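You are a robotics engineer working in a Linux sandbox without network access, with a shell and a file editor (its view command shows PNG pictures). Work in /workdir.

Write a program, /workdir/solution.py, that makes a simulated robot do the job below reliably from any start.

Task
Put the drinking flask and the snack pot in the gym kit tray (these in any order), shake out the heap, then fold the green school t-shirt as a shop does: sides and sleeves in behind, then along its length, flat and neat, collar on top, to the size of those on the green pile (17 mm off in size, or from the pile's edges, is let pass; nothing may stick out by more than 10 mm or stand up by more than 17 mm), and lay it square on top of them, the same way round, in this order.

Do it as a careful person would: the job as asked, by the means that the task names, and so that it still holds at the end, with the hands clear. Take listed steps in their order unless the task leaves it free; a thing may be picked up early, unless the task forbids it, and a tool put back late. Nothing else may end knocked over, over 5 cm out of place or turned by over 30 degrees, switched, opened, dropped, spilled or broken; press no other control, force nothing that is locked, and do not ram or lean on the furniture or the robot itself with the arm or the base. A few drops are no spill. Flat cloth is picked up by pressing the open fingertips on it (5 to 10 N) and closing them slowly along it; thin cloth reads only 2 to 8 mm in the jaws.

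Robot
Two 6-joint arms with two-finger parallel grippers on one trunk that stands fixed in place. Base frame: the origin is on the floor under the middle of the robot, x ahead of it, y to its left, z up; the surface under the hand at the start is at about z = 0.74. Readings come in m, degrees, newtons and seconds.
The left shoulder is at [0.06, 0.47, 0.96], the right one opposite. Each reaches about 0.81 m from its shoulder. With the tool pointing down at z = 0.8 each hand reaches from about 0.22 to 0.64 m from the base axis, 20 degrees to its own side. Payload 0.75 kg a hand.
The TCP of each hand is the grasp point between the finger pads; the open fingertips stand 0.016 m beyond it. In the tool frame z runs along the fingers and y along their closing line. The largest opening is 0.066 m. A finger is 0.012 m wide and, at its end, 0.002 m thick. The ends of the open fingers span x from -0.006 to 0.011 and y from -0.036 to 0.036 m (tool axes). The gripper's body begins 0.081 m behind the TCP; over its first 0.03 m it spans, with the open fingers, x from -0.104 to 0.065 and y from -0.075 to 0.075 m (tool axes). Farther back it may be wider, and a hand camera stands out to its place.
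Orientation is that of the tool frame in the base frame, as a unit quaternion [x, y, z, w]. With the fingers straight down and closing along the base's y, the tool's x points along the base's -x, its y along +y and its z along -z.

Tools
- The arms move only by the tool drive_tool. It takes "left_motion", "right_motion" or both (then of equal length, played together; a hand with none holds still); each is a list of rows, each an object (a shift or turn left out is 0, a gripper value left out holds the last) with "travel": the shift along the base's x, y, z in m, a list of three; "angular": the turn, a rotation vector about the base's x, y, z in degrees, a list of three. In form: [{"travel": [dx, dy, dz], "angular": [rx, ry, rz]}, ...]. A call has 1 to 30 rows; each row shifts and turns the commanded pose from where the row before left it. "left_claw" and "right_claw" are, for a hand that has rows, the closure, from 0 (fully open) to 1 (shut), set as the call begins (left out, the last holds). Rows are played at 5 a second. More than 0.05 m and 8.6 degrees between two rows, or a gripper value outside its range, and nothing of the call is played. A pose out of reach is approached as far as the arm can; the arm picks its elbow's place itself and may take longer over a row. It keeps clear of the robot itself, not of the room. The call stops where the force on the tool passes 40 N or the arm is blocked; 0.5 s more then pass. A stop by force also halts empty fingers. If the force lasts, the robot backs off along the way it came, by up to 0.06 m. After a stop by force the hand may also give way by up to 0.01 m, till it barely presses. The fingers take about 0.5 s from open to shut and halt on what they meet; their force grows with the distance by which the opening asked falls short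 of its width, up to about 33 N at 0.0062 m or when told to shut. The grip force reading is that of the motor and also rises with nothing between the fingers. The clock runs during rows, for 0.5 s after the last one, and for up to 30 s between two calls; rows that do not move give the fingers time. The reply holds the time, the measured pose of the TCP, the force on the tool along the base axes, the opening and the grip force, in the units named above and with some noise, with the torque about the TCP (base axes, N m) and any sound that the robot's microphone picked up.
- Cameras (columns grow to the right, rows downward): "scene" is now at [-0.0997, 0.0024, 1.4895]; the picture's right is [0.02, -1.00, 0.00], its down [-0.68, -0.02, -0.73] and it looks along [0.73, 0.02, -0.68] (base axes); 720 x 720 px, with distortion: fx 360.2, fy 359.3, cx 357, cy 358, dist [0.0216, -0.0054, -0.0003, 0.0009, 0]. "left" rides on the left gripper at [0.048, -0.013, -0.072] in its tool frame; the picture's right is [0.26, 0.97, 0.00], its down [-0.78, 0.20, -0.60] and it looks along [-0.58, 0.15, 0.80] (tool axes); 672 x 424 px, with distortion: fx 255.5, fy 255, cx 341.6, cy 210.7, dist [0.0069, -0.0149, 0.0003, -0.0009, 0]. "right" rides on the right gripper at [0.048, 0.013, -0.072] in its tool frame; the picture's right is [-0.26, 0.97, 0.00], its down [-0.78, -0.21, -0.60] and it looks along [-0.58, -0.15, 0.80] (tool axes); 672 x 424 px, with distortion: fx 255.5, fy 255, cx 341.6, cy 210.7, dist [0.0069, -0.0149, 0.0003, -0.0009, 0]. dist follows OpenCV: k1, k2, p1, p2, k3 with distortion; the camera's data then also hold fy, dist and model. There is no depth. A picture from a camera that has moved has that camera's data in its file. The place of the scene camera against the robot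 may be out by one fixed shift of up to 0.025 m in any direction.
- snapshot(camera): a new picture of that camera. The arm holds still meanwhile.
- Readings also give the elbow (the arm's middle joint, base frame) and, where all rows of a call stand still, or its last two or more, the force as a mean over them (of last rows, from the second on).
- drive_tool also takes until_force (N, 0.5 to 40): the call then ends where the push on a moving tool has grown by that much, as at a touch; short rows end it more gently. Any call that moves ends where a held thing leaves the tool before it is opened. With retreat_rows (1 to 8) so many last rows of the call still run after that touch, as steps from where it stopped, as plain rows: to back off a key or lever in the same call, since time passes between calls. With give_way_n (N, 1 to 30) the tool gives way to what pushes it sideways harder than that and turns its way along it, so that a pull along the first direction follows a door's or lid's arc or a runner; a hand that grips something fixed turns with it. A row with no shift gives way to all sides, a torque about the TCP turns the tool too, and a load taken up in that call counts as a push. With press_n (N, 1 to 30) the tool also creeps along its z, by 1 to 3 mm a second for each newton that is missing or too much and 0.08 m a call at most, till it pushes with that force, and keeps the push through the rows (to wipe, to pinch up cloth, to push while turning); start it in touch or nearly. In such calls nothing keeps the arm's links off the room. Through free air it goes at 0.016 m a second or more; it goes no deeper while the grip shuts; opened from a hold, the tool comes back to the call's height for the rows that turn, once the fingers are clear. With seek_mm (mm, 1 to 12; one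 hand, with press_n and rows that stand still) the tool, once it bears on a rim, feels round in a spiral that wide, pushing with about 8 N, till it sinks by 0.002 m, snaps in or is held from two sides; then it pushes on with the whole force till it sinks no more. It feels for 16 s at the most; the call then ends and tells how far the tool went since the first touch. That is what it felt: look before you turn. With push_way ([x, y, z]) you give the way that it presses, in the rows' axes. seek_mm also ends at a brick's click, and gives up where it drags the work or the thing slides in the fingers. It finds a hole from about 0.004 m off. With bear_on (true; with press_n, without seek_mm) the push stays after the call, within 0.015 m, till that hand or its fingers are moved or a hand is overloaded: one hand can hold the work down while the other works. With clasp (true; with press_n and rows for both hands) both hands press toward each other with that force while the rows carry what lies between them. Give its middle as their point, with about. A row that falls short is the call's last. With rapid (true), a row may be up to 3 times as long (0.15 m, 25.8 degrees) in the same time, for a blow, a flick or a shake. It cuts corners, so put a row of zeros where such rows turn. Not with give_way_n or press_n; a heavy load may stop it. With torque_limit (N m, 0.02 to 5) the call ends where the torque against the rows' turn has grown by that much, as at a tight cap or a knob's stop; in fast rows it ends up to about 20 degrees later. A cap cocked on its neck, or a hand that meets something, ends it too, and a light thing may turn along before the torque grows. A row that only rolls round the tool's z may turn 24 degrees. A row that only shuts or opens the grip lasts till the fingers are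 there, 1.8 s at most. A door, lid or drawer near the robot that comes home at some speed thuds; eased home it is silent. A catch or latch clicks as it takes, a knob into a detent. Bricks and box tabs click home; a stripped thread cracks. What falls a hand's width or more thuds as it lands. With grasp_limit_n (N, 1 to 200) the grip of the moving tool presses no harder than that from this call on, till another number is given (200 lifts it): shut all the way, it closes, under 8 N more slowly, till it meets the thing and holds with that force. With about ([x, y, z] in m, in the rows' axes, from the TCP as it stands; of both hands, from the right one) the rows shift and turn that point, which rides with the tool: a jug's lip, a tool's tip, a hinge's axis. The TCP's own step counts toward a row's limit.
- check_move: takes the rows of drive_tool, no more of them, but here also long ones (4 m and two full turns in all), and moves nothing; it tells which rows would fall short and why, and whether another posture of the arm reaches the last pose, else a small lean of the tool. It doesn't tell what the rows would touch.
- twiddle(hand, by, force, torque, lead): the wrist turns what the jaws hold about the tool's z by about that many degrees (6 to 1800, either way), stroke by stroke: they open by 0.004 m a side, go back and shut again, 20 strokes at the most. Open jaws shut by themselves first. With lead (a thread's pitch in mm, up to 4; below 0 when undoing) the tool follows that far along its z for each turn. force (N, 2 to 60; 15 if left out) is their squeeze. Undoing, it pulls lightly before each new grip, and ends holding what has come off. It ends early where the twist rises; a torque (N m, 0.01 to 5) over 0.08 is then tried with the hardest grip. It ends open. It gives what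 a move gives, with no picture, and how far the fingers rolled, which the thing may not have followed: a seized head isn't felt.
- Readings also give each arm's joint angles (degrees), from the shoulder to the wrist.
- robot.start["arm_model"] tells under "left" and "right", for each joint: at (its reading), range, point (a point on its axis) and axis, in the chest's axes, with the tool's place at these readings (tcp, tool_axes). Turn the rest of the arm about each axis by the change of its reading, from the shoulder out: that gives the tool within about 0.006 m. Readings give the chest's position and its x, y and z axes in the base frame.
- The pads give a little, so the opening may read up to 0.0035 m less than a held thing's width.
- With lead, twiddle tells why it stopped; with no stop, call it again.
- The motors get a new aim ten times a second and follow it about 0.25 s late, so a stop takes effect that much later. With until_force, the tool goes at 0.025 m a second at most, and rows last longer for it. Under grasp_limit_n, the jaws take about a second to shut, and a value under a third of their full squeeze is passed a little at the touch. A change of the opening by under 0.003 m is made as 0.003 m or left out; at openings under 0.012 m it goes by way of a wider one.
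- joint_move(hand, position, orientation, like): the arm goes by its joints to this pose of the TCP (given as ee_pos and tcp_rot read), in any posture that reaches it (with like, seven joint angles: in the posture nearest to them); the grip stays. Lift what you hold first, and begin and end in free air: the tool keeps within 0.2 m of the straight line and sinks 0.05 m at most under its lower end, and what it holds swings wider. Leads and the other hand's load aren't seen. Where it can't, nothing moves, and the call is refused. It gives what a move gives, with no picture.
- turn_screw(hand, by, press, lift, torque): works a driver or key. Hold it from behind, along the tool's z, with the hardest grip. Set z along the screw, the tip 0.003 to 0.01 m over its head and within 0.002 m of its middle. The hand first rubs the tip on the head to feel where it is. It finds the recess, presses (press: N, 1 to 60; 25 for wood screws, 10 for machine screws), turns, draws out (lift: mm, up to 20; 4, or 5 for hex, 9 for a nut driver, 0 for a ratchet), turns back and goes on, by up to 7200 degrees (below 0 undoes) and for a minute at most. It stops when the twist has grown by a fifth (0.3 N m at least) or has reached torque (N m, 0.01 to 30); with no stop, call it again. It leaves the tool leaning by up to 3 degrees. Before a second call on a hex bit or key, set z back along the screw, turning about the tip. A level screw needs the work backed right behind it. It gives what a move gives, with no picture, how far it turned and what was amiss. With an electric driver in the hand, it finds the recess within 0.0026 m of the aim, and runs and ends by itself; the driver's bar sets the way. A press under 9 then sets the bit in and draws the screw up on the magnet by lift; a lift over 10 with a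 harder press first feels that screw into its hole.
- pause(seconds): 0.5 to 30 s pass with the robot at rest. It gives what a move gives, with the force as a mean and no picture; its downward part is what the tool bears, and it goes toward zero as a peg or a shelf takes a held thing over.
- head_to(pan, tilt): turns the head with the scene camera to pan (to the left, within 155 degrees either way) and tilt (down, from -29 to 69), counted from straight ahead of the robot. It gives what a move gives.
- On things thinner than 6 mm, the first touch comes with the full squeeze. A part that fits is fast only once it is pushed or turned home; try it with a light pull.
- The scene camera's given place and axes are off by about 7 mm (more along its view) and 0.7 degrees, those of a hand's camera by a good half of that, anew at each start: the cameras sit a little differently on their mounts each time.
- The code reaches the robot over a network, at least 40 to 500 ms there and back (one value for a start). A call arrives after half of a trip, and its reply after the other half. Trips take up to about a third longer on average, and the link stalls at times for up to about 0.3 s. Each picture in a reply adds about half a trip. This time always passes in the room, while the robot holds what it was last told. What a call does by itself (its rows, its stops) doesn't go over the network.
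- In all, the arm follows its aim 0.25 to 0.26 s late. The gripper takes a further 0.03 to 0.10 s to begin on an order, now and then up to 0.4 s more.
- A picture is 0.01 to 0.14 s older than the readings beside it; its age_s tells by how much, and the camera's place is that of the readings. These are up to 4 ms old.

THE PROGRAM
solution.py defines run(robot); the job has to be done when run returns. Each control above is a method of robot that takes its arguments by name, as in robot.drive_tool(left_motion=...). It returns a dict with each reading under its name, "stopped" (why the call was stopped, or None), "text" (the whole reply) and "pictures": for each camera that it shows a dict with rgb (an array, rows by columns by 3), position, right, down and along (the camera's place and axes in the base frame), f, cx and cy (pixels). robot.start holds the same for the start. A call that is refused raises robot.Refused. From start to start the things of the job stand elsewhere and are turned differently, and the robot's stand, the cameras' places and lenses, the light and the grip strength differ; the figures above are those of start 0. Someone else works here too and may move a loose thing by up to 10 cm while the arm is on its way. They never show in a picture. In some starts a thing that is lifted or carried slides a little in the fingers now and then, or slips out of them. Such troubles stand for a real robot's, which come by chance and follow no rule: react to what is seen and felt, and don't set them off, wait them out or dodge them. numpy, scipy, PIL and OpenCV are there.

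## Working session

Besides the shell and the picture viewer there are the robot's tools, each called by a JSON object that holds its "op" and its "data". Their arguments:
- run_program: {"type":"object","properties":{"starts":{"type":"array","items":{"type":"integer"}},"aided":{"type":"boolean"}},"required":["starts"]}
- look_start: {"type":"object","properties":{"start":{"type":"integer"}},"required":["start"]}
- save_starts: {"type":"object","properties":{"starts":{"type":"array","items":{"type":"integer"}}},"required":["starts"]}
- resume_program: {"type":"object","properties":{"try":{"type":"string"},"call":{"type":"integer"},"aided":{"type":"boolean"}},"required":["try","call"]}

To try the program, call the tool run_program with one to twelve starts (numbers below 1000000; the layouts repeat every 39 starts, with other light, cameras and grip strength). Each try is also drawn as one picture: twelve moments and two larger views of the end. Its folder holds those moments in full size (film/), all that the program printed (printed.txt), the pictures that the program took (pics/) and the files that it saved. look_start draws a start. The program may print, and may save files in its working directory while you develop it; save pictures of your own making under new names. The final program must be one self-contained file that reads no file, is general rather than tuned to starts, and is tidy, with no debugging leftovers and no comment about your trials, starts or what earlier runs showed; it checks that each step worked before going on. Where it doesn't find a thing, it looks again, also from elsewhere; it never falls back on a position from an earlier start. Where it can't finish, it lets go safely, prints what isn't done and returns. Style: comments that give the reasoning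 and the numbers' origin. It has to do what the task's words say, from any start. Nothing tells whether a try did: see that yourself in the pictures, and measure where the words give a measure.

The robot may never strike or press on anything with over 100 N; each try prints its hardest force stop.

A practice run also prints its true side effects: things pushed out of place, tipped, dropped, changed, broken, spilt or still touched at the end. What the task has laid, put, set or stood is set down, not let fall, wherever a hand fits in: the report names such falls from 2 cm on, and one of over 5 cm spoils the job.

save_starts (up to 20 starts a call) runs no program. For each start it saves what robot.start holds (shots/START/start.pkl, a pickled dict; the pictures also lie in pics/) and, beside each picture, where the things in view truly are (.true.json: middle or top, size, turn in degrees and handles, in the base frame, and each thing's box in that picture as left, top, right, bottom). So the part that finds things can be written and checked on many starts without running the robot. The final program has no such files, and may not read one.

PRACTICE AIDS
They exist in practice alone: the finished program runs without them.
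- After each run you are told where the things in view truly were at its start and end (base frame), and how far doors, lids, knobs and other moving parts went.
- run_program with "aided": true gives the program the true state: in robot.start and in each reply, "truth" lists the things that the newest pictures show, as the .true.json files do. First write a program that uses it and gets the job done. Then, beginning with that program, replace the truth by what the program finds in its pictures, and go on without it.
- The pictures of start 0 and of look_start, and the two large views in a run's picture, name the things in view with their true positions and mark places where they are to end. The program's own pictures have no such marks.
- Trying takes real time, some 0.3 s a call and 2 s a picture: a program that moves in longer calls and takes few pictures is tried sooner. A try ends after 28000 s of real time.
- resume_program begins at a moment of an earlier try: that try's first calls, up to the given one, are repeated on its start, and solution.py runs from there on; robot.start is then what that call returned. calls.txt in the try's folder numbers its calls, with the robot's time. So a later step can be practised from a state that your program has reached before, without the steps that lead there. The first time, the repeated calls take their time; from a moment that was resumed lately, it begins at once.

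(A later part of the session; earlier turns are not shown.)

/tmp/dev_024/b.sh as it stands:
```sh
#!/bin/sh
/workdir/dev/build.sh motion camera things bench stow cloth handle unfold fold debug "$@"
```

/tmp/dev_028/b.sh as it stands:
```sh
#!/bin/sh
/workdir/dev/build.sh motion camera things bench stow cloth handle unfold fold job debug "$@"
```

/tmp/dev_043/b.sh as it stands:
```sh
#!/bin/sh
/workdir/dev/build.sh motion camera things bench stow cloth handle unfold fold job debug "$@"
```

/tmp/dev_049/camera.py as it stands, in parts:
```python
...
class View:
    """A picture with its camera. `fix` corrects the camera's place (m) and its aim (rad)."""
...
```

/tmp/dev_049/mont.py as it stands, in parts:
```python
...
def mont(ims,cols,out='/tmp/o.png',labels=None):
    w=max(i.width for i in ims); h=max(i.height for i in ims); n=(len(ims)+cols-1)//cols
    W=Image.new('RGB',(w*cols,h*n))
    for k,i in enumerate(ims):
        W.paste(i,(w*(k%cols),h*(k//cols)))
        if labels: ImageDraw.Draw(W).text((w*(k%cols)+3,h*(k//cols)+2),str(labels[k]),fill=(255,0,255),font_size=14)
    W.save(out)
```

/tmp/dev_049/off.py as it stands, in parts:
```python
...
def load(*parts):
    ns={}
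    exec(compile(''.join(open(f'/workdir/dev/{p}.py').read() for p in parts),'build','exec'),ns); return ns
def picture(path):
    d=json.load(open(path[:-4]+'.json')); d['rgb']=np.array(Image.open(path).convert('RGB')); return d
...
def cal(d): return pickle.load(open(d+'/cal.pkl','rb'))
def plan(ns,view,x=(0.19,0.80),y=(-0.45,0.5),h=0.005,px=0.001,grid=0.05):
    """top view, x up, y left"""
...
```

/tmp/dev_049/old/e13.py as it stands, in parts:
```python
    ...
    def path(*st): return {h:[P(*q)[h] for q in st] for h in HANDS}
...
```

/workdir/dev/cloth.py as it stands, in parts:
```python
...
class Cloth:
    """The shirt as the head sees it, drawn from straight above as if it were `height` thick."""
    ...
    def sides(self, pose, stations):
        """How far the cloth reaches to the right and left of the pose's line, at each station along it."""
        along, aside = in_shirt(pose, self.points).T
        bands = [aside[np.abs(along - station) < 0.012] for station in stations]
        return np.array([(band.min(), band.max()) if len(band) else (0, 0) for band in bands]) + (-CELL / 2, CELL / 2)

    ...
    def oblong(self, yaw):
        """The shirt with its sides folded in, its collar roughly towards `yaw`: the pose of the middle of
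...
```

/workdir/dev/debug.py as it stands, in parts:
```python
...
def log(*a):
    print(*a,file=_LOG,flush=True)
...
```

View /tmp/p.png

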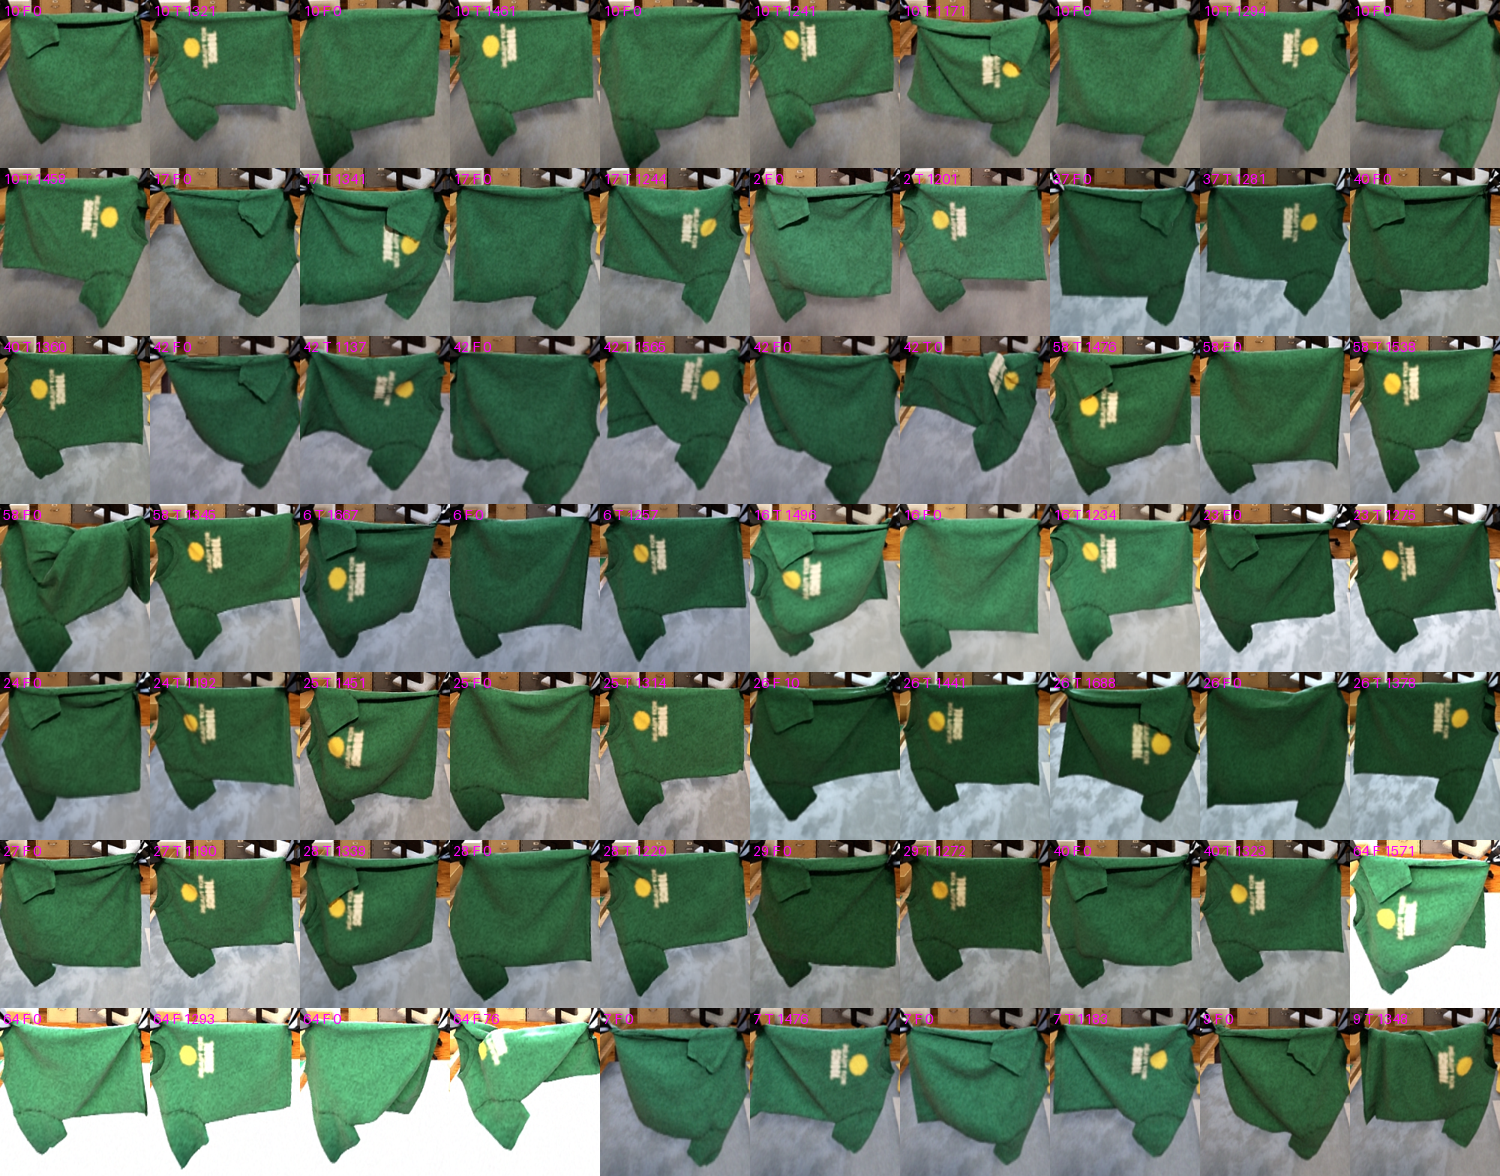

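```bash
cd /workdir; for s in 7 16 24 27 28 29 23 40; do echo $s $(awk '/^END below/{f=1} f' runs/051_start$s/log.txt | grep '  sun' | awk '{print $2}'); done; cd /tmp/t; cat > sides.py <<'E'
import sys,re,glob,os; sys.path.insert(0,'/workdir/dev')
from off import *
ns=load('motion','camera','things','bench','stow','cloth'); ns['log']=lambda *a:0
globals().update({k:ns[k] for k in ns if not k.startswith('__')})
ims=[];Ls=[]
for d in sorted(sum((glob.glob('/workdir/runs/%03d_*'%int(r)) for r in sys.argv[1:]),[])):
    c=cal(d); L=open(d+'/log.txt').read(); m=re.findall(r'pic (\d+_scene.png)[^\n]*\n(?:  sun[^\n]*\n)?PACKET',L)
    if not m: continue
    f=m[0]; pile=pickle.load(open(d+'/pile.pkl','rb')); v=View(picture(f'{d}/pics/{f}'),c[0])
    cl=Cloth(v,c[2],pile,0.012); pose,length,w=cl.oblong(0)
    st=np.linspace(0.03,length-0.035,12); S=cl.sides(pose,st)
    res=S-np.polyval(np.polyfit(st,S,1)[:,None,:],st[:,None]) if 0 else S-np.c_[st,st*0+1]@np.polyfit(st,S,1)
    print(d[-11:],np.round(res[:,0].min()*-1000),np.round(res[:,1].max()*1000),np.round(S.T*1000).astype(int).tolist())
    im,dr,to=plan(ns,v,x=(0.41,0.73),y=(-0.11,0.2),px=0.001,h=0.012,grid=0)
    P={p['file']:p for p in pickle.load(open(d+'/pics.pkl','rb'))}
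    for t in P[f]['truth'] or []:
        if t['name']=='green school t-shirt':
            for k,q in enumerate(t['own_corners']+[t['neck']]):
                u,w=to(q); dr.ellipse((u-2,w-2,u+2,w+2),outline=(255,255,255)); dr.text((u+4,w),'HHSSN'[k]+'%d'%round((q[2]-.74)*1000),fill=(255,255,255))
    ims.append(im); Ls.append(d.split('/')[-1])
mont(ims,5,'/tmp/p.png',Ls)
E
python3 sides.py 50 51
```

```text
7 0.85 0.86 0.93 0.93 0.92
16 0.76 0.74 0.68 0.94 0.94 0.9
24 0.78 0.97 0.97 0.97 0.95
27 0.97 0.96 0.96 0.96 0.95
28 0.94 0.94 0.92 0.92 0.9
29 0.95 0.98 0.97 0.97 0.96
23 0.54
40 0.77 0.79 0.72 0.47
050_start46 2.0 1.0 [[-101, -101, -100, -100, -99, -99, -100, -102, -102, -101, -104, -104], [99, 99, 99, 100, 100, 101, 102, 102, 102, 102, 103, 103]]
051_start16 6.0 2.0 [[-94, -95, -95, -94, -94, -96, -103, -103, -102, -94, -94, -97], [94, 94, 96, 97, 97, 97, 97, 96, 94, 98, 98, 99]]
051_start23 1.0 1.0 [[-99, -99, -99, -100, -100, -100, -99, -100, -100, -99, -100, -100], [98, 100, 100, 100, 100, 100, 99, 98, 97, 100, 100, 100]]
051_start24 1.0 1.0 [[-95, -95, -95, -96, -97, -98, -98, -99, -99, -99, -100, -100], [94, 95, 96, 97, 97, 98, 99, 99, 99, 99, 101, 101]]
051_start25 1.0 2.0 [[-95, -95, -95, -96, -98, -99, -100, -100, -100, -101, -101, -102], [96, 96, 96, 97, 97, 99, 100, 99, 98, 99, 103, 105]]
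051_start26 2.0 1.0 [[-95, -95, -93, -95, -95, -95, -97, -97, -95, -99, -99, -101], [91, 93, 93, 95, 95, 97, 97, 97, 97, 99, 99, 99]]
051_start27 1.0 3.0 [[-95, -95, -94, -93, -94, -94, -95, -94, -93, -94, -94, -93], [92, 93, 94, 95, 97, 97, 97, 94, 91, 93, 93, 93]]
051_start28 2.0 3.0 [[-100, -100, -100, -99, -99, -99, -101, -101, -101, -103, -105, -105], [94, 97, 101, 103, 103, 103, 103, 103, 103, 103, 103, 101]]
051_start29 1.0 1.0 [[-96, -96, -96, -95, -95, -95, -95, -95, -95, -97, -97, -98], [95, 95, 94, 95, 96, 97, 97, 97, 95, 95, 97, 97]]
051_start40 2.0 1.0 [[-94, -94, -94, -95, -96, -97, -97, -97, -97, -96, -96, -96], [95, 95, 95, 95, 95, 96, 96, 95, 95, 95, 98, 98]]
/051_start7 3.0 1.0 [[-96, -96, -94, -94, -94, -94, -94, -95, -95, -96, -97, -99], [93, 94, 94, 94, 95, 95, 96, 97, 97, 97, 96, 95]]
```

View /tmp/p.png

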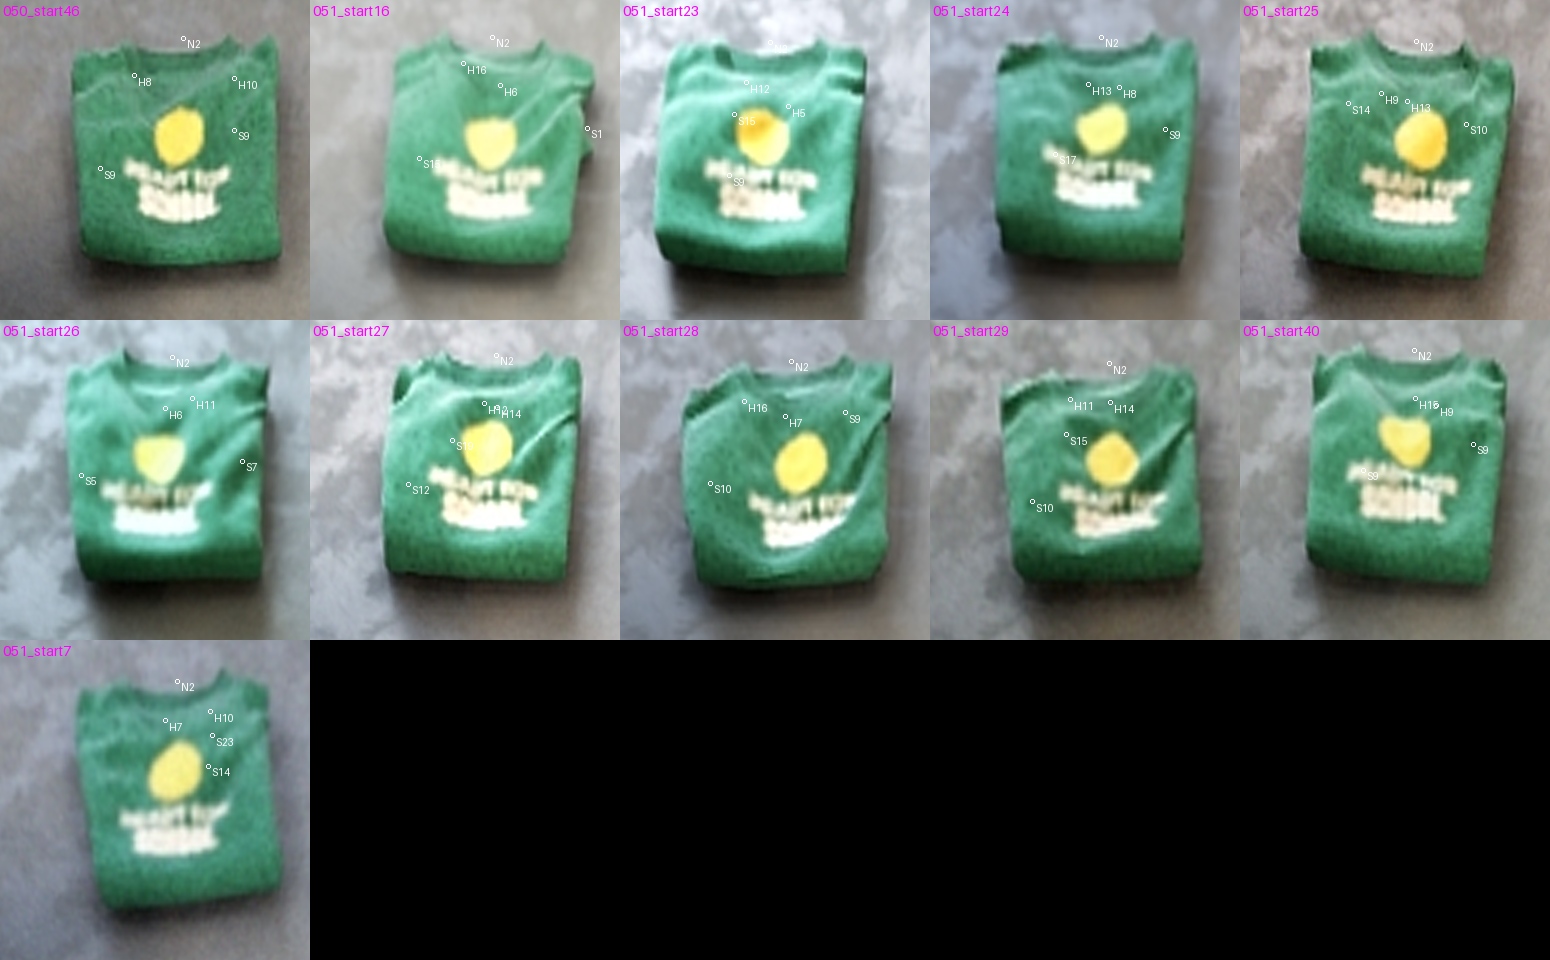

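```bash
cd /workdir/dev; ls -la; wc -l *.py; cat b.sh
```

```text
total 176
drwxr-xr-x 3 agent agent  4096 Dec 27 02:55 .
drwxr-xr-x 7 agent agent  4096 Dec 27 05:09 ..
-rwxr-xr-x 1 agent agent   109 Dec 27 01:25 b.sh
-rw-r--r-- 1 agent agent  7040 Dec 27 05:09 bench.py
-rwxr-xr-x 1 agent agent   180 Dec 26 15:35 build.sh
-rw-r--r-- 1 agent agent  1321 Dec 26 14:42 cam.py
-rw-r--r-- 1 agent agent  5842 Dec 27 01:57 camera.py
-rw-r--r-- 1 agent agent 11234 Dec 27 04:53 cloth.py
-rw-r--r-- 1 agent agent  4099 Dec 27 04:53 debug.py
-rw-r--r-- 1 agent agent   338 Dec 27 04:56 e1.py
-rw-r--r-- 1 agent agent  1320 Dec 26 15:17 fake.py
-rw-r--r-- 1 agent agent 10711 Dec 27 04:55 fold.py
-rw-r--r-- 1 agent agent  7459 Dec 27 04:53 handle.py
-rw-r--r-- 1 agent agent  3454 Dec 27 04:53 job.py
-rwxr-xr-x 1 agent agent   243 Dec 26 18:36 lg.sh
-rw-r--r-- 1 agent agent  7485 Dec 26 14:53 lib0.py
-rw-r--r-- 1 agent agent    18 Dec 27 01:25 m1.py
-rw-r--r-- 1 agent agent   426 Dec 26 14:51 mont.py
-rw-r--r-- 1 agent agent  8761 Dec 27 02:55 motion.py
-rw-r--r-- 1 agent agent  1505 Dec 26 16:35 off.py
drwxr-xr-x 2 agent agent  4096 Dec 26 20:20 old
-rw-r--r-- 1 agent agent  7520 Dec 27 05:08 pile.py
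-rw-r--r-- 1 agent agent   688 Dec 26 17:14 sheet.py
-rw-r--r-- 1 agent agent  6000 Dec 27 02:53 stow.py
-rw-r--r-- 1 agent agent  1580 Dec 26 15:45 t_cal.py
-rw-r--r-- 1 agent agent  1979 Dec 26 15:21 t_col.py
-rw-r--r-- 1 agent agent  1713 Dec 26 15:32 t_th.py
-rw-r--r-- 1 agent agent  6129 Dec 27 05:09 things.py
-rw-r--r-- 1 agent agent  5867 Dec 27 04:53 unfold.py
   127 bench.py
    23 cam.py
   107 camera.py
   206 cloth.py
    74 debug.py
    12 e1.py
    24 fake.py
   171 fold.py
   152 handle.py
    76 job.py
   141 lib0.py
     2 m1.py
     9 mont.py
   203 motion.py
    27 off.py
   123 pile.py
    11 sheet.py
   117 stow.py
    25 t_cal.py
    29 t_col.py
    22 t_th.py
   112 things.py
   114 unfold.py
  1907 total
#!/bin/sh
/workdir/dev/build.sh motion camera things bench stow cloth handle unfold fold pile job debug "$@"
```

```bash
cd /workdir/dev; cat motion.py camera.py
```

```text
import math

import cv2
import numpy as np
from scipy import ndimage, optimize
from scipy.spatial.transform import Rotation

# ----------------------------------------------------------------------------------------------
# The arms
# ----------------------------------------------------------------------------------------------
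HANDS = ("left", "right")
SIDE = {"left": 1.0, "right": -1.0}
OTHER = {"left": "right", "right": "left"}
SHOULDER = {hand: np.array([0.06, 0.47 * SIDE[hand], 0.96]) for hand in HANDS}
UPPER_ARM, FOREARM, WRIST_TO_TCP = 0.3059, 0.300, 0.200     # link lengths from arm_model
TCP_TO_TIP = 0.016
TABLE = 0.74
UP = np.array([0.0, 0.0, 1.0])
FINGERS_DOWN = Rotation.from_quat([0, 1, 0, 0])


class Trouble(Exception):
    """A step went wrong in a way that its caller has to deal with."""


def unit(v):
    return np.asarray(v, float) / max(np.linalg.norm(v), 1e-9)


def way(degrees):
    return np.array([math.cos(math.radians(degrees)), math.sin(math.radians(degrees))])


def bearing(v):
    return math.degrees(math.atan2(v[1], v[0]))


def wrap(degrees, period=360.0):
    return (degrees + period / 2) % period - period / 2


def at(xy, height):
    """The point so high above the table."""
    return np.array([xy[0], xy[1], TABLE + height])


def leaning(lean, towards):
    """The turn that swings hanging fingers by `lean` degrees towards that bearing."""
    return Rotation.from_rotvec([*(way(towards - 90) * lean), 0], degrees=True)


def tool(yaw=0.0, lean=0.0, towards=None):
    """Fingers down, closing across the bearing `yaw`, then leant (by default towards `yaw`)."""
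    return (leaning(lean, yaw if towards is None else towards)
            * Rotation.from_euler("z", yaw, degrees=True) * FINGERS_DOWN)


def yaw_of(turn):
    return bearing(turn.apply((0, 1, 0))) - 90


def outwards(hand, point):
    return bearing(np.asarray(point)[:2] - SHOULDER[hand][:2])


def posture(hand, tip, turn):
    """Inverse kinematics: the wrist's distance from the shoulder, then the angles of the shoulder and
    of the wrist's three joints."""
    wrist = tip - turn.apply(UP) * (WRIST_TO_TCP + TCP_TO_TIP) - SHOULDER[hand]
    span = np.clip(np.linalg.norm(wrist), 0.1, UPPER_ARM + FOREARM - 0.001)
    rise = math.atan2(math.hypot(wrist[0], wrist[1]), wrist[2])
    upper = rise - math.acos((UPPER_ARM ** 2 + span ** 2 - FOREARM ** 2) / (2 * UPPER_ARM * span))
    fore = rise + math.acos((FOREARM ** 2 + span ** 2 - UPPER_ARM ** 2) / (2 * FOREARM * span))
    axes = (Rotation.from_euler("ZY", [math.atan2(wrist[1], wrist[0]), fore]).inv() * turn).as_matrix()
    roll, spin = bearing(axes[:2, 2]), bearing((-axes[2, 0], axes[2, 1]))
    # The upper arm stands 11.3 degrees ahead of the shoulder's reading.
    return span, math.degrees(upper) - 11.3, roll, bearing((axes[2, 2], math.hypot(*axes[:2, 2]))), spin


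def reachable(hand, tip, turn):
    """Keeps off the joints' ends (70, 126 and 175 degrees) and the two singular postures. Close to full
    stretch, 0.606 m, the joints' friction reads as tens of newtons at the tool."""
    span, shoulder, roll, pitch, spin = posture(hand, tip, turn)
    return 0.2 < span < 0.588 and shoulder < 69 and 14 < pitch < 122 and abs(roll) < 130 and abs(spin) < 168


def within_reach(hand, tip, turn):
    """`turn`, leant from or to the shoulder by as little as lets the arm get there; else None."""
    towards = outwards(hand, tip)
    for lean in sorted(range(-40, 111, 2), key=abs):
        if reachable(hand, tip, leaning(lean, towards) * turn):
            short = lean - 2 * np.sign(lean)
            while abs(lean - short) > 0.3:
                middle = (short + lean) / 2
                if reachable(hand, tip, leaning(middle, towards) * turn):
                    lean = middle
                else:
                    short = middle
            return leaning(lean, towards) * turn
    return None


def blend(first, second, share):
    return Rotation.from_rotvec((second * first.inv()).as_rotvec() * share) * first


class Arms:
    """Moves the fingertips through way points. A way point is (tip, turn); None keeps either."""

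    def __init__(self, robot):
        self.robot = robot
        self.reply = robot.start if "left_ee_pos" in robot.start else robot.pause(seconds=0.5)
        self.aim, self.wish = {}, {}
        self.offset = {hand: np.zeros(3) for hand in HANDS}     # from the readings to the truth
        for hand in HANDS:
            self.take_over(hand)

    def take_over(self, hand):
        """After a stop the robot's commanded pose is the measured one."""
        self.aim[hand] = (self.tip(hand), self.turn(hand))
        self.wish[hand] = self.turn(hand)

    def turn(self, hand):
        return Rotation.from_quat(self.reply[hand + "_tcp_rot"])

    def tip(self, hand):
        return self.reply[hand + "_ee_pos"] + self.offset[hand] + self.turn(hand).apply(UP) * TCP_TO_TIP

    def opening(self, hand):
        return self.reply[hand + "_width"]

    def plan(self, paths, speed, rows, rapid):
        """The poses of all rows, five a second; the hands pass their way points together."""
        factor = 3 if rapid else 1
        longest, widest = min(speed * 0.2, 0.046 * factor), 8.4 * factor
        poses = {hand: [self.aim[hand]] for hand in paths}
        wish = {hand: self.wish[hand] for hand in paths}
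        for leg in range(max(map(len, paths.values()))):
            ends = {}
            for hand, path in paths.items():
                tip, turn = path[leg] if leg < len(path) else (None, None)
                ends[hand] = (poses[hand][-1][0] if tip is None else np.asarray(tip, float),
                              wish[hand] if turn is None else turn)
            count = max(rows[leg] if leg < len(rows) else 1, *(
                math.ceil(np.linalg.norm(ends[hand][0] - poses[hand][-1][0]) / longest - 1e-6)
                for hand in paths))
            while True:
                steps = {hand: self.leg(hand, poses[hand][-1][0], wish[hand], *ends[hand], count)
                         for hand in paths}
                sharpest = max(math.degrees((b[1] * a[1].inv()).magnitude()) for hand in paths
                               for a, b in zip([poses[hand][-1]] + steps[hand], steps[hand]))
                if sharpest <= widest:
                    break
                count = math.ceil(count * min(sharpest / widest, 30) + 0.01)
                if count > 120:
                    raise Trouble("no smooth way for the wrist")
            for hand in paths:
                poses[hand] += steps[hand]
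                wish[hand] = ends[hand][1]
        return poses, wish

    def leg(self, hand, tip, turn, end_tip, end_turn, count):
        steps = []
        for share in np.arange(1, count + 1) / count:
            point = tip + (end_tip - tip) * share
            pose = within_reach(hand, point, blend(turn, end_turn, share))
            if pose is None:
                raise Trouble(f"the {hand} hand cannot reach {np.round(point, 3)}")
            steps.append((point, pose))
        return steps

    def move(self, paths, speed=0.23, rows=(), claw=None, **options):
        """Plays the paths ({hand: way points}); `rows` are the least rows for each leg.
        Returns why the robot stopped short, or None."""
        poses, wish = self.plan(paths, speed, rows, options.get("rapid", False))
        motions = {}
        for hand in paths:
            tcp = [tip - turn.apply(UP) * TCP_TO_TIP for tip, turn in poses[hand]]
            turns = [turn for _, turn in poses[hand]]
            motions[hand] = [
                {"travel": (tcp[i + 1] - tcp[i]).tolist(),
                 "angular": (turns[i + 1] * turns[i].inv()).as_rotvec(degrees=True).tolist()}
                for i in range(len(tcp) - 1)]
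            closure = claw.get(hand) if isinstance(claw, dict) else claw
            if closure is not None:
                options[hand + "_claw"] = closure
        for first in range(0, len(motions[hand]), 30):
            try:
                self.reply = self.robot.drive_tool(
                    **{hand + "_motion": motions[hand][first:first + 30] for hand in paths}, **options)
            except self.robot.Refused as refusal:
                raise Trouble(f"a move was refused: {refusal}") from refusal
            stop = self.reply["stopped"] or ("out of reach" if "out of reach" in self.reply["text"] else None)
            if stop:
                for hand in paths:
                    self.take_over(hand)
                return stop
        for hand in paths:
            self.aim[hand], self.wish[hand] = poses[hand][-1], wish[hand]
        return None

    def picture(self, camera):
        return self.robot.snapshot(camera=camera)["pictures"][camera]


# ----------------------------------------------------------------------------------------------
# The cameras
# ----------------------------------------------------------------------------------------------
class View:
    """A picture with its camera. `fix` corrects the camera's place (m) and its aim (rad)."""

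    def __init__(self, picture, fix=(0.0,) * 6):
        self.picture = picture
        self.rgb = picture["rgb"]
        self.place = np.array(picture["position"], float) + fix[:3]
        given = Rotation.from_matrix(np.array([picture[key] for key in ("right", "down", "along")]).T)
        self.axes = (Rotation.from_rotvec(fix[3:]) * given).as_matrix()
        self.focal = np.array([picture["f"], picture.get("fy", picture["f"])])
        self.centre = np.array([picture["cx"], picture["cy"]])
        self.dist = np.array(picture.get("dist", np.zeros(5)), float)

    def pixel(self, points):
        local = (np.asarray(points, float) - self.place) @ self.axes
        depth = np.maximum(local[..., 2], 1e-3)
        x, y = local[..., 0] / depth, local[..., 1] / depth
        k1, k2, p1, p2, k3 = self.dist
        square = np.minimum(x * x + y * y, 3.0)     # the lens model holds inside the picture only
        radial = 1 + square * (k1 + square * (k2 + square * k3))
        return np.stack([x * radial + 2 * p1 * x * y + p2 * (square + 2 * x * x),
                         y * radial + 2 * p2 * x * y + p1 * (square + 2 * y * y)], -1) * self.focal + self.centre

    def ray(self, pixels):
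        flat = ((np.asarray(pixels, float) - self.centre) / self.focal).reshape(-1, 1, 2)
        flat = cv2.undistortPoints(flat, np.eye(3), self.dist).reshape(-1, 2)
        return (np.c_[flat, np.ones(len(flat))] @ self.axes.T).reshape(*np.shape(pixels)[:-1], 3)

    def on_plane(self, pixels, height):
        """x and y of what these pixels show, if it is so high above the table."""
        rays = self.ray(pixels)
        return self.place[:2] + rays[..., :2] * (TABLE + height - self.place[2]) / rays[..., 2:]

    def sample(self, image, points):
        pixels = self.pixel(points).astype(np.float32)
        return cv2.remap(image, pixels[..., 0], pixels[..., 1], cv2.INTER_LINEAR)


def finger_fit(view, tip, turn, opening, side, shifts):
    """How well one open finger, a dark wedge against the table, fits at each shift in the picture."""
    def darkness(along, beyond):
        along, beyond = np.broadcast_arrays(np.atleast_1d(along), beyond)
        points = tip + turn.apply(np.c_[np.full(along.size, FINGER_EDGE), side * (opening / 2 + beyond), along])
        spots = view.pixel(points)[None] + shifts[:, None]
        return ndimage.map_coordinates(dark, [spots[..., 1], spots[..., 0]], order=1).mean(1)

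    grey = cv2.cvtColor(view.rgb, cv2.COLOR_RGB2GRAY).astype(np.float32)
    column, row = np.round(view.pixel(tip)).astype(int)
    bright = np.percentile(grey[max(row - 30, 0):row + 30, max(column - 40, 0):column + 40], 70)
    dark = np.clip((0.85 - grey / bright) / 0.65, 0, 1)
    back = np.linspace(0.002, 0.022, 6)
    beside = darkness(-back[:4], -0.006) + darkness(-back[:3], 0.010 + 0.6 * back[:3])
    return darkness(-back, 0.001 + 0.2 * back) - beside / 3 - darkness(0.005, np.array([-0.002, 0.001, 0.004])) / 2


FINGER_EDGE = 0.006     # tool x of the finger's edge that faces the head: half its width


def square(reach, step):
    steps = np.arange(-reach, reach + step / 2, step)
    return np.stack(np.meshgrid(steps, steps), -1).reshape(-1, 2)


def see_fingertips(shots):
    """For each shot (hand, view, tip, turn, opening) that shows both fingers: the hand, the point
    between their ends and its pixel. All are off by about the same shift, that of the camera."""
    shifts = square(30, 1.0)                        # 25 mm, 7 mm and 0.7 degrees, with room to spare
    fits = [ndimage.maximum_filter(finger_fit(*shot[1:], side, shifts).reshape(61, 61), 5)
            for shot in shots for side in (1, -1)]
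    shifts = shifts[np.argmax(ndimage.gaussian_filter(sum(fits), 1))] + square(5, 0.25)
    found = []
    for hand, view, tip, turn, opening in shots:
        fits = np.array([finger_fit(view, tip, turn, opening, side, shifts) for side in (1, -1)])
        if fits.max(1).min() > 0.35:
            point = tip + turn.apply((FINGER_EDGE, 0, 0))
            found.append((hand, point, view.pixel(point) + shifts[fits.argmax(1)].mean(0)))
    return found


def finger_gap_offset(view, tip, turn):
    """How far to one side a hand's camera sees the gap between its open fingers, black against the table."""
    across, edges = np.arange(0, 0.065, 0.0005), []
    for side in (1, -1):
        line = tip + turn.apply(np.c_[0 * across - FINGER_EDGE, across * side, 0 * across - 0.016])
        bright = ndimage.grey_closing(view.sample(view.rgb, line[None])[0].max(1), 11)     # without thin shadows
        edges.append(across[np.argmax(bright < 0.4 * np.median(bright[:40]))])
    return (edges[0] - edges[1]) / 2


def fit_camera(picture, sightings):
    """The correction of the head camera, and of each arm's readings, that puts the fingertips where
    they were seen. Also gives by how many pixels each sighting is missed."""
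    hands, points, pixels = (np.array(part) for part in zip(*sightings))
    likely = np.array([0.016] * 3 + [math.radians(0.7)] * 3 + [0.004] * 4)

    def misses(fix):
        offsets = np.where((hands == "left")[:, None], [*fix[6:8], 0], [*fix[8:], 0])
        return View(picture, fix[:6]).pixel(points + offsets) - pixels

    fix = optimize.least_squares(lambda fix: np.r_[misses(fix).ravel(), fix / likely * 0.7], np.zeros(10),
                                 x_scale=likely, loss="soft_l1", f_scale=1.5).x
    return fix[:6], {"left": np.r_[fix[6:8], 0], "right": np.r_[fix[8:], 0]}, np.linalg.norm(misses(fix), axis=1)
```

```bash
cd /workdir/dev; cat fold.py
```

```text
# ----------------------------------------------------------------------------------------------
# Folding
# ----------------------------------------------------------------------------------------------
# The shirt lies across the table, its collar at either hand.
# The widths wanted, from hem to collar. The hem must not show beside the chest, which spreads by 5 mm.
TAPER = np.linspace(PACKET_WIDE - 0.023, PACKET_WIDE - 0.005, 7)
STRIP_AT = np.array([0.462, 0.03])      # the middle of the strip, once it lies straight ahead
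SLIDE = 3               # newtons: enough to take the cloth along, which slides on the table as a whole


def lay_by_side(bench, collar_hand):
    """Held at hem and shoulder, the shirt hangs with what lies beyond the grips folded over. It is laid
    towards the robot, as its lower end sticks out the way the fingers lean and would else land in a pleat."""
    swing = 90 - bearing(bench.spot("left") - bench.spot("right"))      # the fingers turn with the fold
    out = {"right": outwards("right", (0.45, -0.095)), "left": outwards("left", (0.45, 0.26))}
    yaws = {hand: out[hand] + np.clip(wrap(yaw_of(bench.wish[hand]) + swing - out[hand]), -100, 100) for hand in HANDS}
    paths = abreast(hang_taut(bench, -0.095, yaws), LAY_FAR, yaws)
    for hand in HANDS:
        paths[hand][-1][0][1] -= SIDE[hand] * 0.004
    if collar_hand == "right":      # laid askew, the far sleeve comes within its reach
        for (tip, _), shift in zip(paths["left"][2:], (0.02, 0.045, 0.06)):
            tip[:2] += (shift, -shift / 12)
    spread(bench, paths)


def first_side(bench, hem_hand, collar_hand):
    """Each time it is taken by its far side and laid again, the shirt turns over. Lifted face up by a fold
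    line, it lets that side and its sleeve drop behind it, and ends face down with them on top. Returns its
    picture, its pose, its open side and how far the crease is from the middle line at hem and sleeve."""
    side, held = -SIDE[collar_hand], BY_EDGE
    for attempt in range(5):        # each pinch twists front against back a little, so more would not help
        lay_by_side(bench, collar_hand)
        hem, yaw = bench.spot(hem_hand), bearing(bench.spot(collar_hand) - bench.spot(hem_hand))
        wipe_off(bench, dict.fromkeys(HANDS, way(180)), {hand: aloft(hand, ASIDE[hand], 0.15) for hand in HANDS})
        cloth, edge = see_shirt(bench), EDGE[EDGE[:, 1] * side > -0.06]
        pose = cloth.fit(np.r_[hem + turned((-0.015, held[0] * side), yaw), yaw], edge)
        astray = np.mean(np.abs(cloth.gaps(on_shirt(pose, edge))) > 0.012)
        crease = (cloth.sides(pose, np.linspace(0.03, 0.36, 7)) * -side).max(1)
        face_down = len(cloth.print) < 60       # the print fills 1400 cells, but a sleeve may hide most of it
        log('FLAT', face_down, np.round(pose, 3).tolist(), 'astray', round(astray, 2), 'crease', np.round(crease, 3), 'print', len(cloth.print))  #dbg
        # The second side makes up for this one's error, but the collar has to stay near the middle.
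        if face_down and astray < 0.3 and np.all(np.abs(crease - TAPER / 2) < np.linspace(0.024, 0.018, 7)):
            return cloth, pose, side, (crease[0], np.median(crease[4:]))
        if face_down and attempt > 2:
            break
        held, grips = BY_EDGE if face_down else FOLD_LINE, {}
        for hand, end, aside, sense in zip((hem_hand, collar_hand), (0.0, 0.39), held, (1, -1)):
            inwards, steps = way(pose[2]) * sense, np.arange(-0.04, 0.045, 0.001)
            line = on_shirt(pose, (end, aside * side)) + steps[:, None] * inwards
            first = np.argmax(cloth.gaps(line) < 0)
            log('  edge', round(steps[first], 3))  #dbg
            if astray > 0.45 or abs(steps[first]) > 0.03:
                raise Trouble("the shirt does not lie flat")
            grips[hand] = (line[first], inwards, bearing(inwards))
        take_hold(bench, grips)
    raise Trouble("the first side does not fold")


def second_side(bench, hands, cloth, pose, side, creases):
    """Turns the open side over by the hem's corner and the sleeve's tip. The fingers close across the
    fold, so that the cloth has only to bend at their ends, not to twist."""
    out, grips = way(pose[2] + 90) * side, {}
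    for hand, part in zip(hands, ("hem", "sleeve")):
        tip, inner = on_shirt(pose, CORNERS[part, side])
        corner = cloth.corner_near(tip, inner)
        if corner is None:
            raise Trouble(f"the {part} is not where it should be")
        log('SIDE2', np.round(in_shirt(pose, corner), 3))  #dbg
        grips[hand] = (corner, unit(inner - tip), pose[2])
    take_hold(bench, grips)
    paths = {}
    for hand, crease, wide in zip(hands, creases, TAPER[[0, -1]]):
        # Shutting, the inner finger has drawn the whole shirt after it by half the opening.
        start = bench.spot(hand)
        reach = (start - pose[:2]) @ out - (wide - crease) - PINCH / 2
        paths[hand] = [(at(start - out * 2 * reach * share, rise * reach + above), None) for share, rise, above in
                       ((0.15, 0.45, 0.025), (0.5, 0.75, 0.025), (0.85, 0.4, 0.016), (1, 0, 0.012))]
    carry(bench, paths, speed=0.13, rows=[2, 3, 3, 2])
    bench.look()  #dbg
    wipe_off(bench, dict.fromkeys(HANDS, -out), {hand: (PARK[hand], tool(-30 * SIDE[hand])) for hand in HANDS})


def see_strip(bench, yaw):
    cloth = see_shirt(bench, 0.008)
    pose, length, widths = cloth.oblong(yaw)
    log('STRIP', np.round(pose, 3), round(length, 3), np.round(widths, 3))  #dbg
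    if abs(length - SHIRT_LONG) > 0.04 or np.abs(widths - TAPER).max() > 0.03:
        raise Trouble("the sides are not folded in neatly")
    return cloth, pose, length


def slide_strip(bench, pose, sense):
    """The shut fingers press on the strip and slide it round by the side `sense`, till it lies straight
    ahead with the collar towards the robot."""
    start, turn = on_shirt(pose, (SHIRT_LONG / 2, 0)), wrap(180 - pose[2]) * 1.05       # soft arms give some back

    def hands_at(share, heights):
        # Going ahead first and aside last, its corners stay on the table and off the board.
        ahead, aside = math.sin(share * math.pi / 2), 1 - math.cos(share * math.pi / 2)
        middle, yaw = start + (STRIP_AT - start) * (ahead, aside), pose[2] + turn * share
        spots = {hand: middle + way(yaw) * (0.028 + 0.112 * sense * SIDE[hand]) for hand in HANDS}
        return {hand: (at(spots[hand], heights[hand]),
                       tool(yaw - 135 * sense - 50 * SIDE[hand], 10, outwards(hand, spots[hand]))) for hand in HANDS}

    above, low = (hands_at(0, dict.fromkeys(HANDS, height)) for height in (0.1, 0.04))
    bench.go({hand: [above[hand], low[hand]] for hand in HANDS}, claw=1)
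    bench.move({hand: [(at(low[hand][0], 0.012) - bench.lag(hand), None)] for hand in HANDS}, speed=0.06)
    bench.press(HANDS, SLIDE, rows=8)
    steps = [hands_at(share, {hand: bench.aim[hand][0][2] - TABLE for hand in HANDS}) for share in np.arange(1, 7) / 6]
    bench.go({hand: [step[hand] for step in steps] for hand in HANDS}, speed=0.09, press_n=SLIDE, push_way=[0, 0, -1])
    bench.go({hand: [(bench.aim[hand][0] + UP * 0.09, None), (at((0.38, 0.03 + 0.25 * SIDE[hand]), 0.15), tool(-70 * SIDE[hand], 15))]
              for hand in HANDS}, claw=closure(PINCH))


def corner_turn(hand, yaw, lean, swing=135):
    """The tool's turn at a near corner of cloth that stretches away towards `yaw`. It closes along the
    corner's bisector and leans in from the side, which keeps the two grippers' bodies apart. `swing`
    runs down to 40 degrees as the cloth is turned over."""
    return tool(yaw - swing * SIDE[hand], lean, yaw - max(swing * 2 / 3, 38) * SIDE[hand])


def corner_grips(cloth, frame, ahead):
    """For the near corners, which lie so far ahead in `frame`. The outer finger starts on the table beyond
    the corner, so that it gathers all layers."""
    sides = cloth.sides(frame, [ahead + 0.03])[0, ::-1]
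    return {hand: (on_shirt(frame, (ahead, side)), way(frame[2] - 45 * SIDE[hand]), corner_turn(hand, frame[2], 13))
            for hand, side in zip(HANDS, sides)}


def turn_strip(bench, collar_hand):
    """Both hands reach both of its ends only if it lies straight ahead. Returns its pose and the grips
    for its shoulders."""
    cloth, pose, length = see_strip(bench, 90 * SIDE[collar_hand])
    for near_hand in (collar_hand, "right", "right"):       # for a second go, its far end is nearer to the left one
        slide_strip(bench, pose, SIDE[near_hand])
        cloth, pose, length = see_strip(bench, 180)
        grips = corner_grips(cloth, from_other_end(pose, length), 0.021)    # the shoulders slope by that much
        if (abs(wrap(pose[2] - 180)) < 9 and abs(pose[1] - STRIP_AT[1]) < 0.03
                and all(in_reach(hand, point + inwards * INSET) for hand, (point, inwards, _) in grips.items())):
            return pose, grips
    raise Trouble("the shirt does not slide into place")


def fold_length(bench, pose, grips):
    """The shoulders go over onto the hem like a page, which leaves the chest on top and all else under it."""
    take_hold(bench, grips, 0.05)
    yaw, half = wrap(pose[2] - 180), np.linalg.norm(grips["left"][0] - grips["right"][0]) / 2 - 0.011

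    def follow(frame, stations, speed):
        """Stations are (ahead, height, lean, swing)."""
        carry(bench, {hand: [(at(on_shirt(frame, (ahead, half * SIDE[hand])), height), corner_turn(hand, yaw, lean, swing))
                             for ahead, height, lean, swing in stations] for hand in HANDS}, speed=speed)

    # Drawn towards the robot first, the strip lies taut, and its hem well within reach.
    held = np.r_[(bench.spot("left") + bench.spot("right")) / 2, yaw]
    follow(held, [(0, 0.02, 18, 135), (min(0.26 - held[0], 0), 0.06, 25, 130)], 0.1)
    cloth = see_shirt(bench, 0.008)
    drawn = cloth.rear(pose)
    hem = np.r_[on_shirt(pose, (drawn, cloth.sides(pose, drawn + np.array([0.03, 0.06])).mean())), yaw]
    log('HEM', np.round(hem, 3), 'half', round(half, 3))  #dbg
    # The chest is the longer half by 5 cm, of which the neck and the cloth beyond the grips make up 2.
    # The shoulders come down steeply, as they would drag the lower half along once they lay on it.
    # Their last centimetre does just that, which smooths the chest.
    follow(hem, [(-0.3, 0.125, 35, 115), (-0.17, 0.16, 40, 90), (-0.055, 0.135, 46, 62), (-0.002, 0.07, 46, 45),
                 (0.02, 0.03, 46, 40), (0.03, 0.025, 46, 38)], 0.22)
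    wipe_off(bench, {hand: way(yaw + 40 * SIDE[hand]) for hand in HANDS},
             {hand: (PARK[hand], tool(-20 * SIDE[hand])) for hand in HANDS}, rise=0.008)
```

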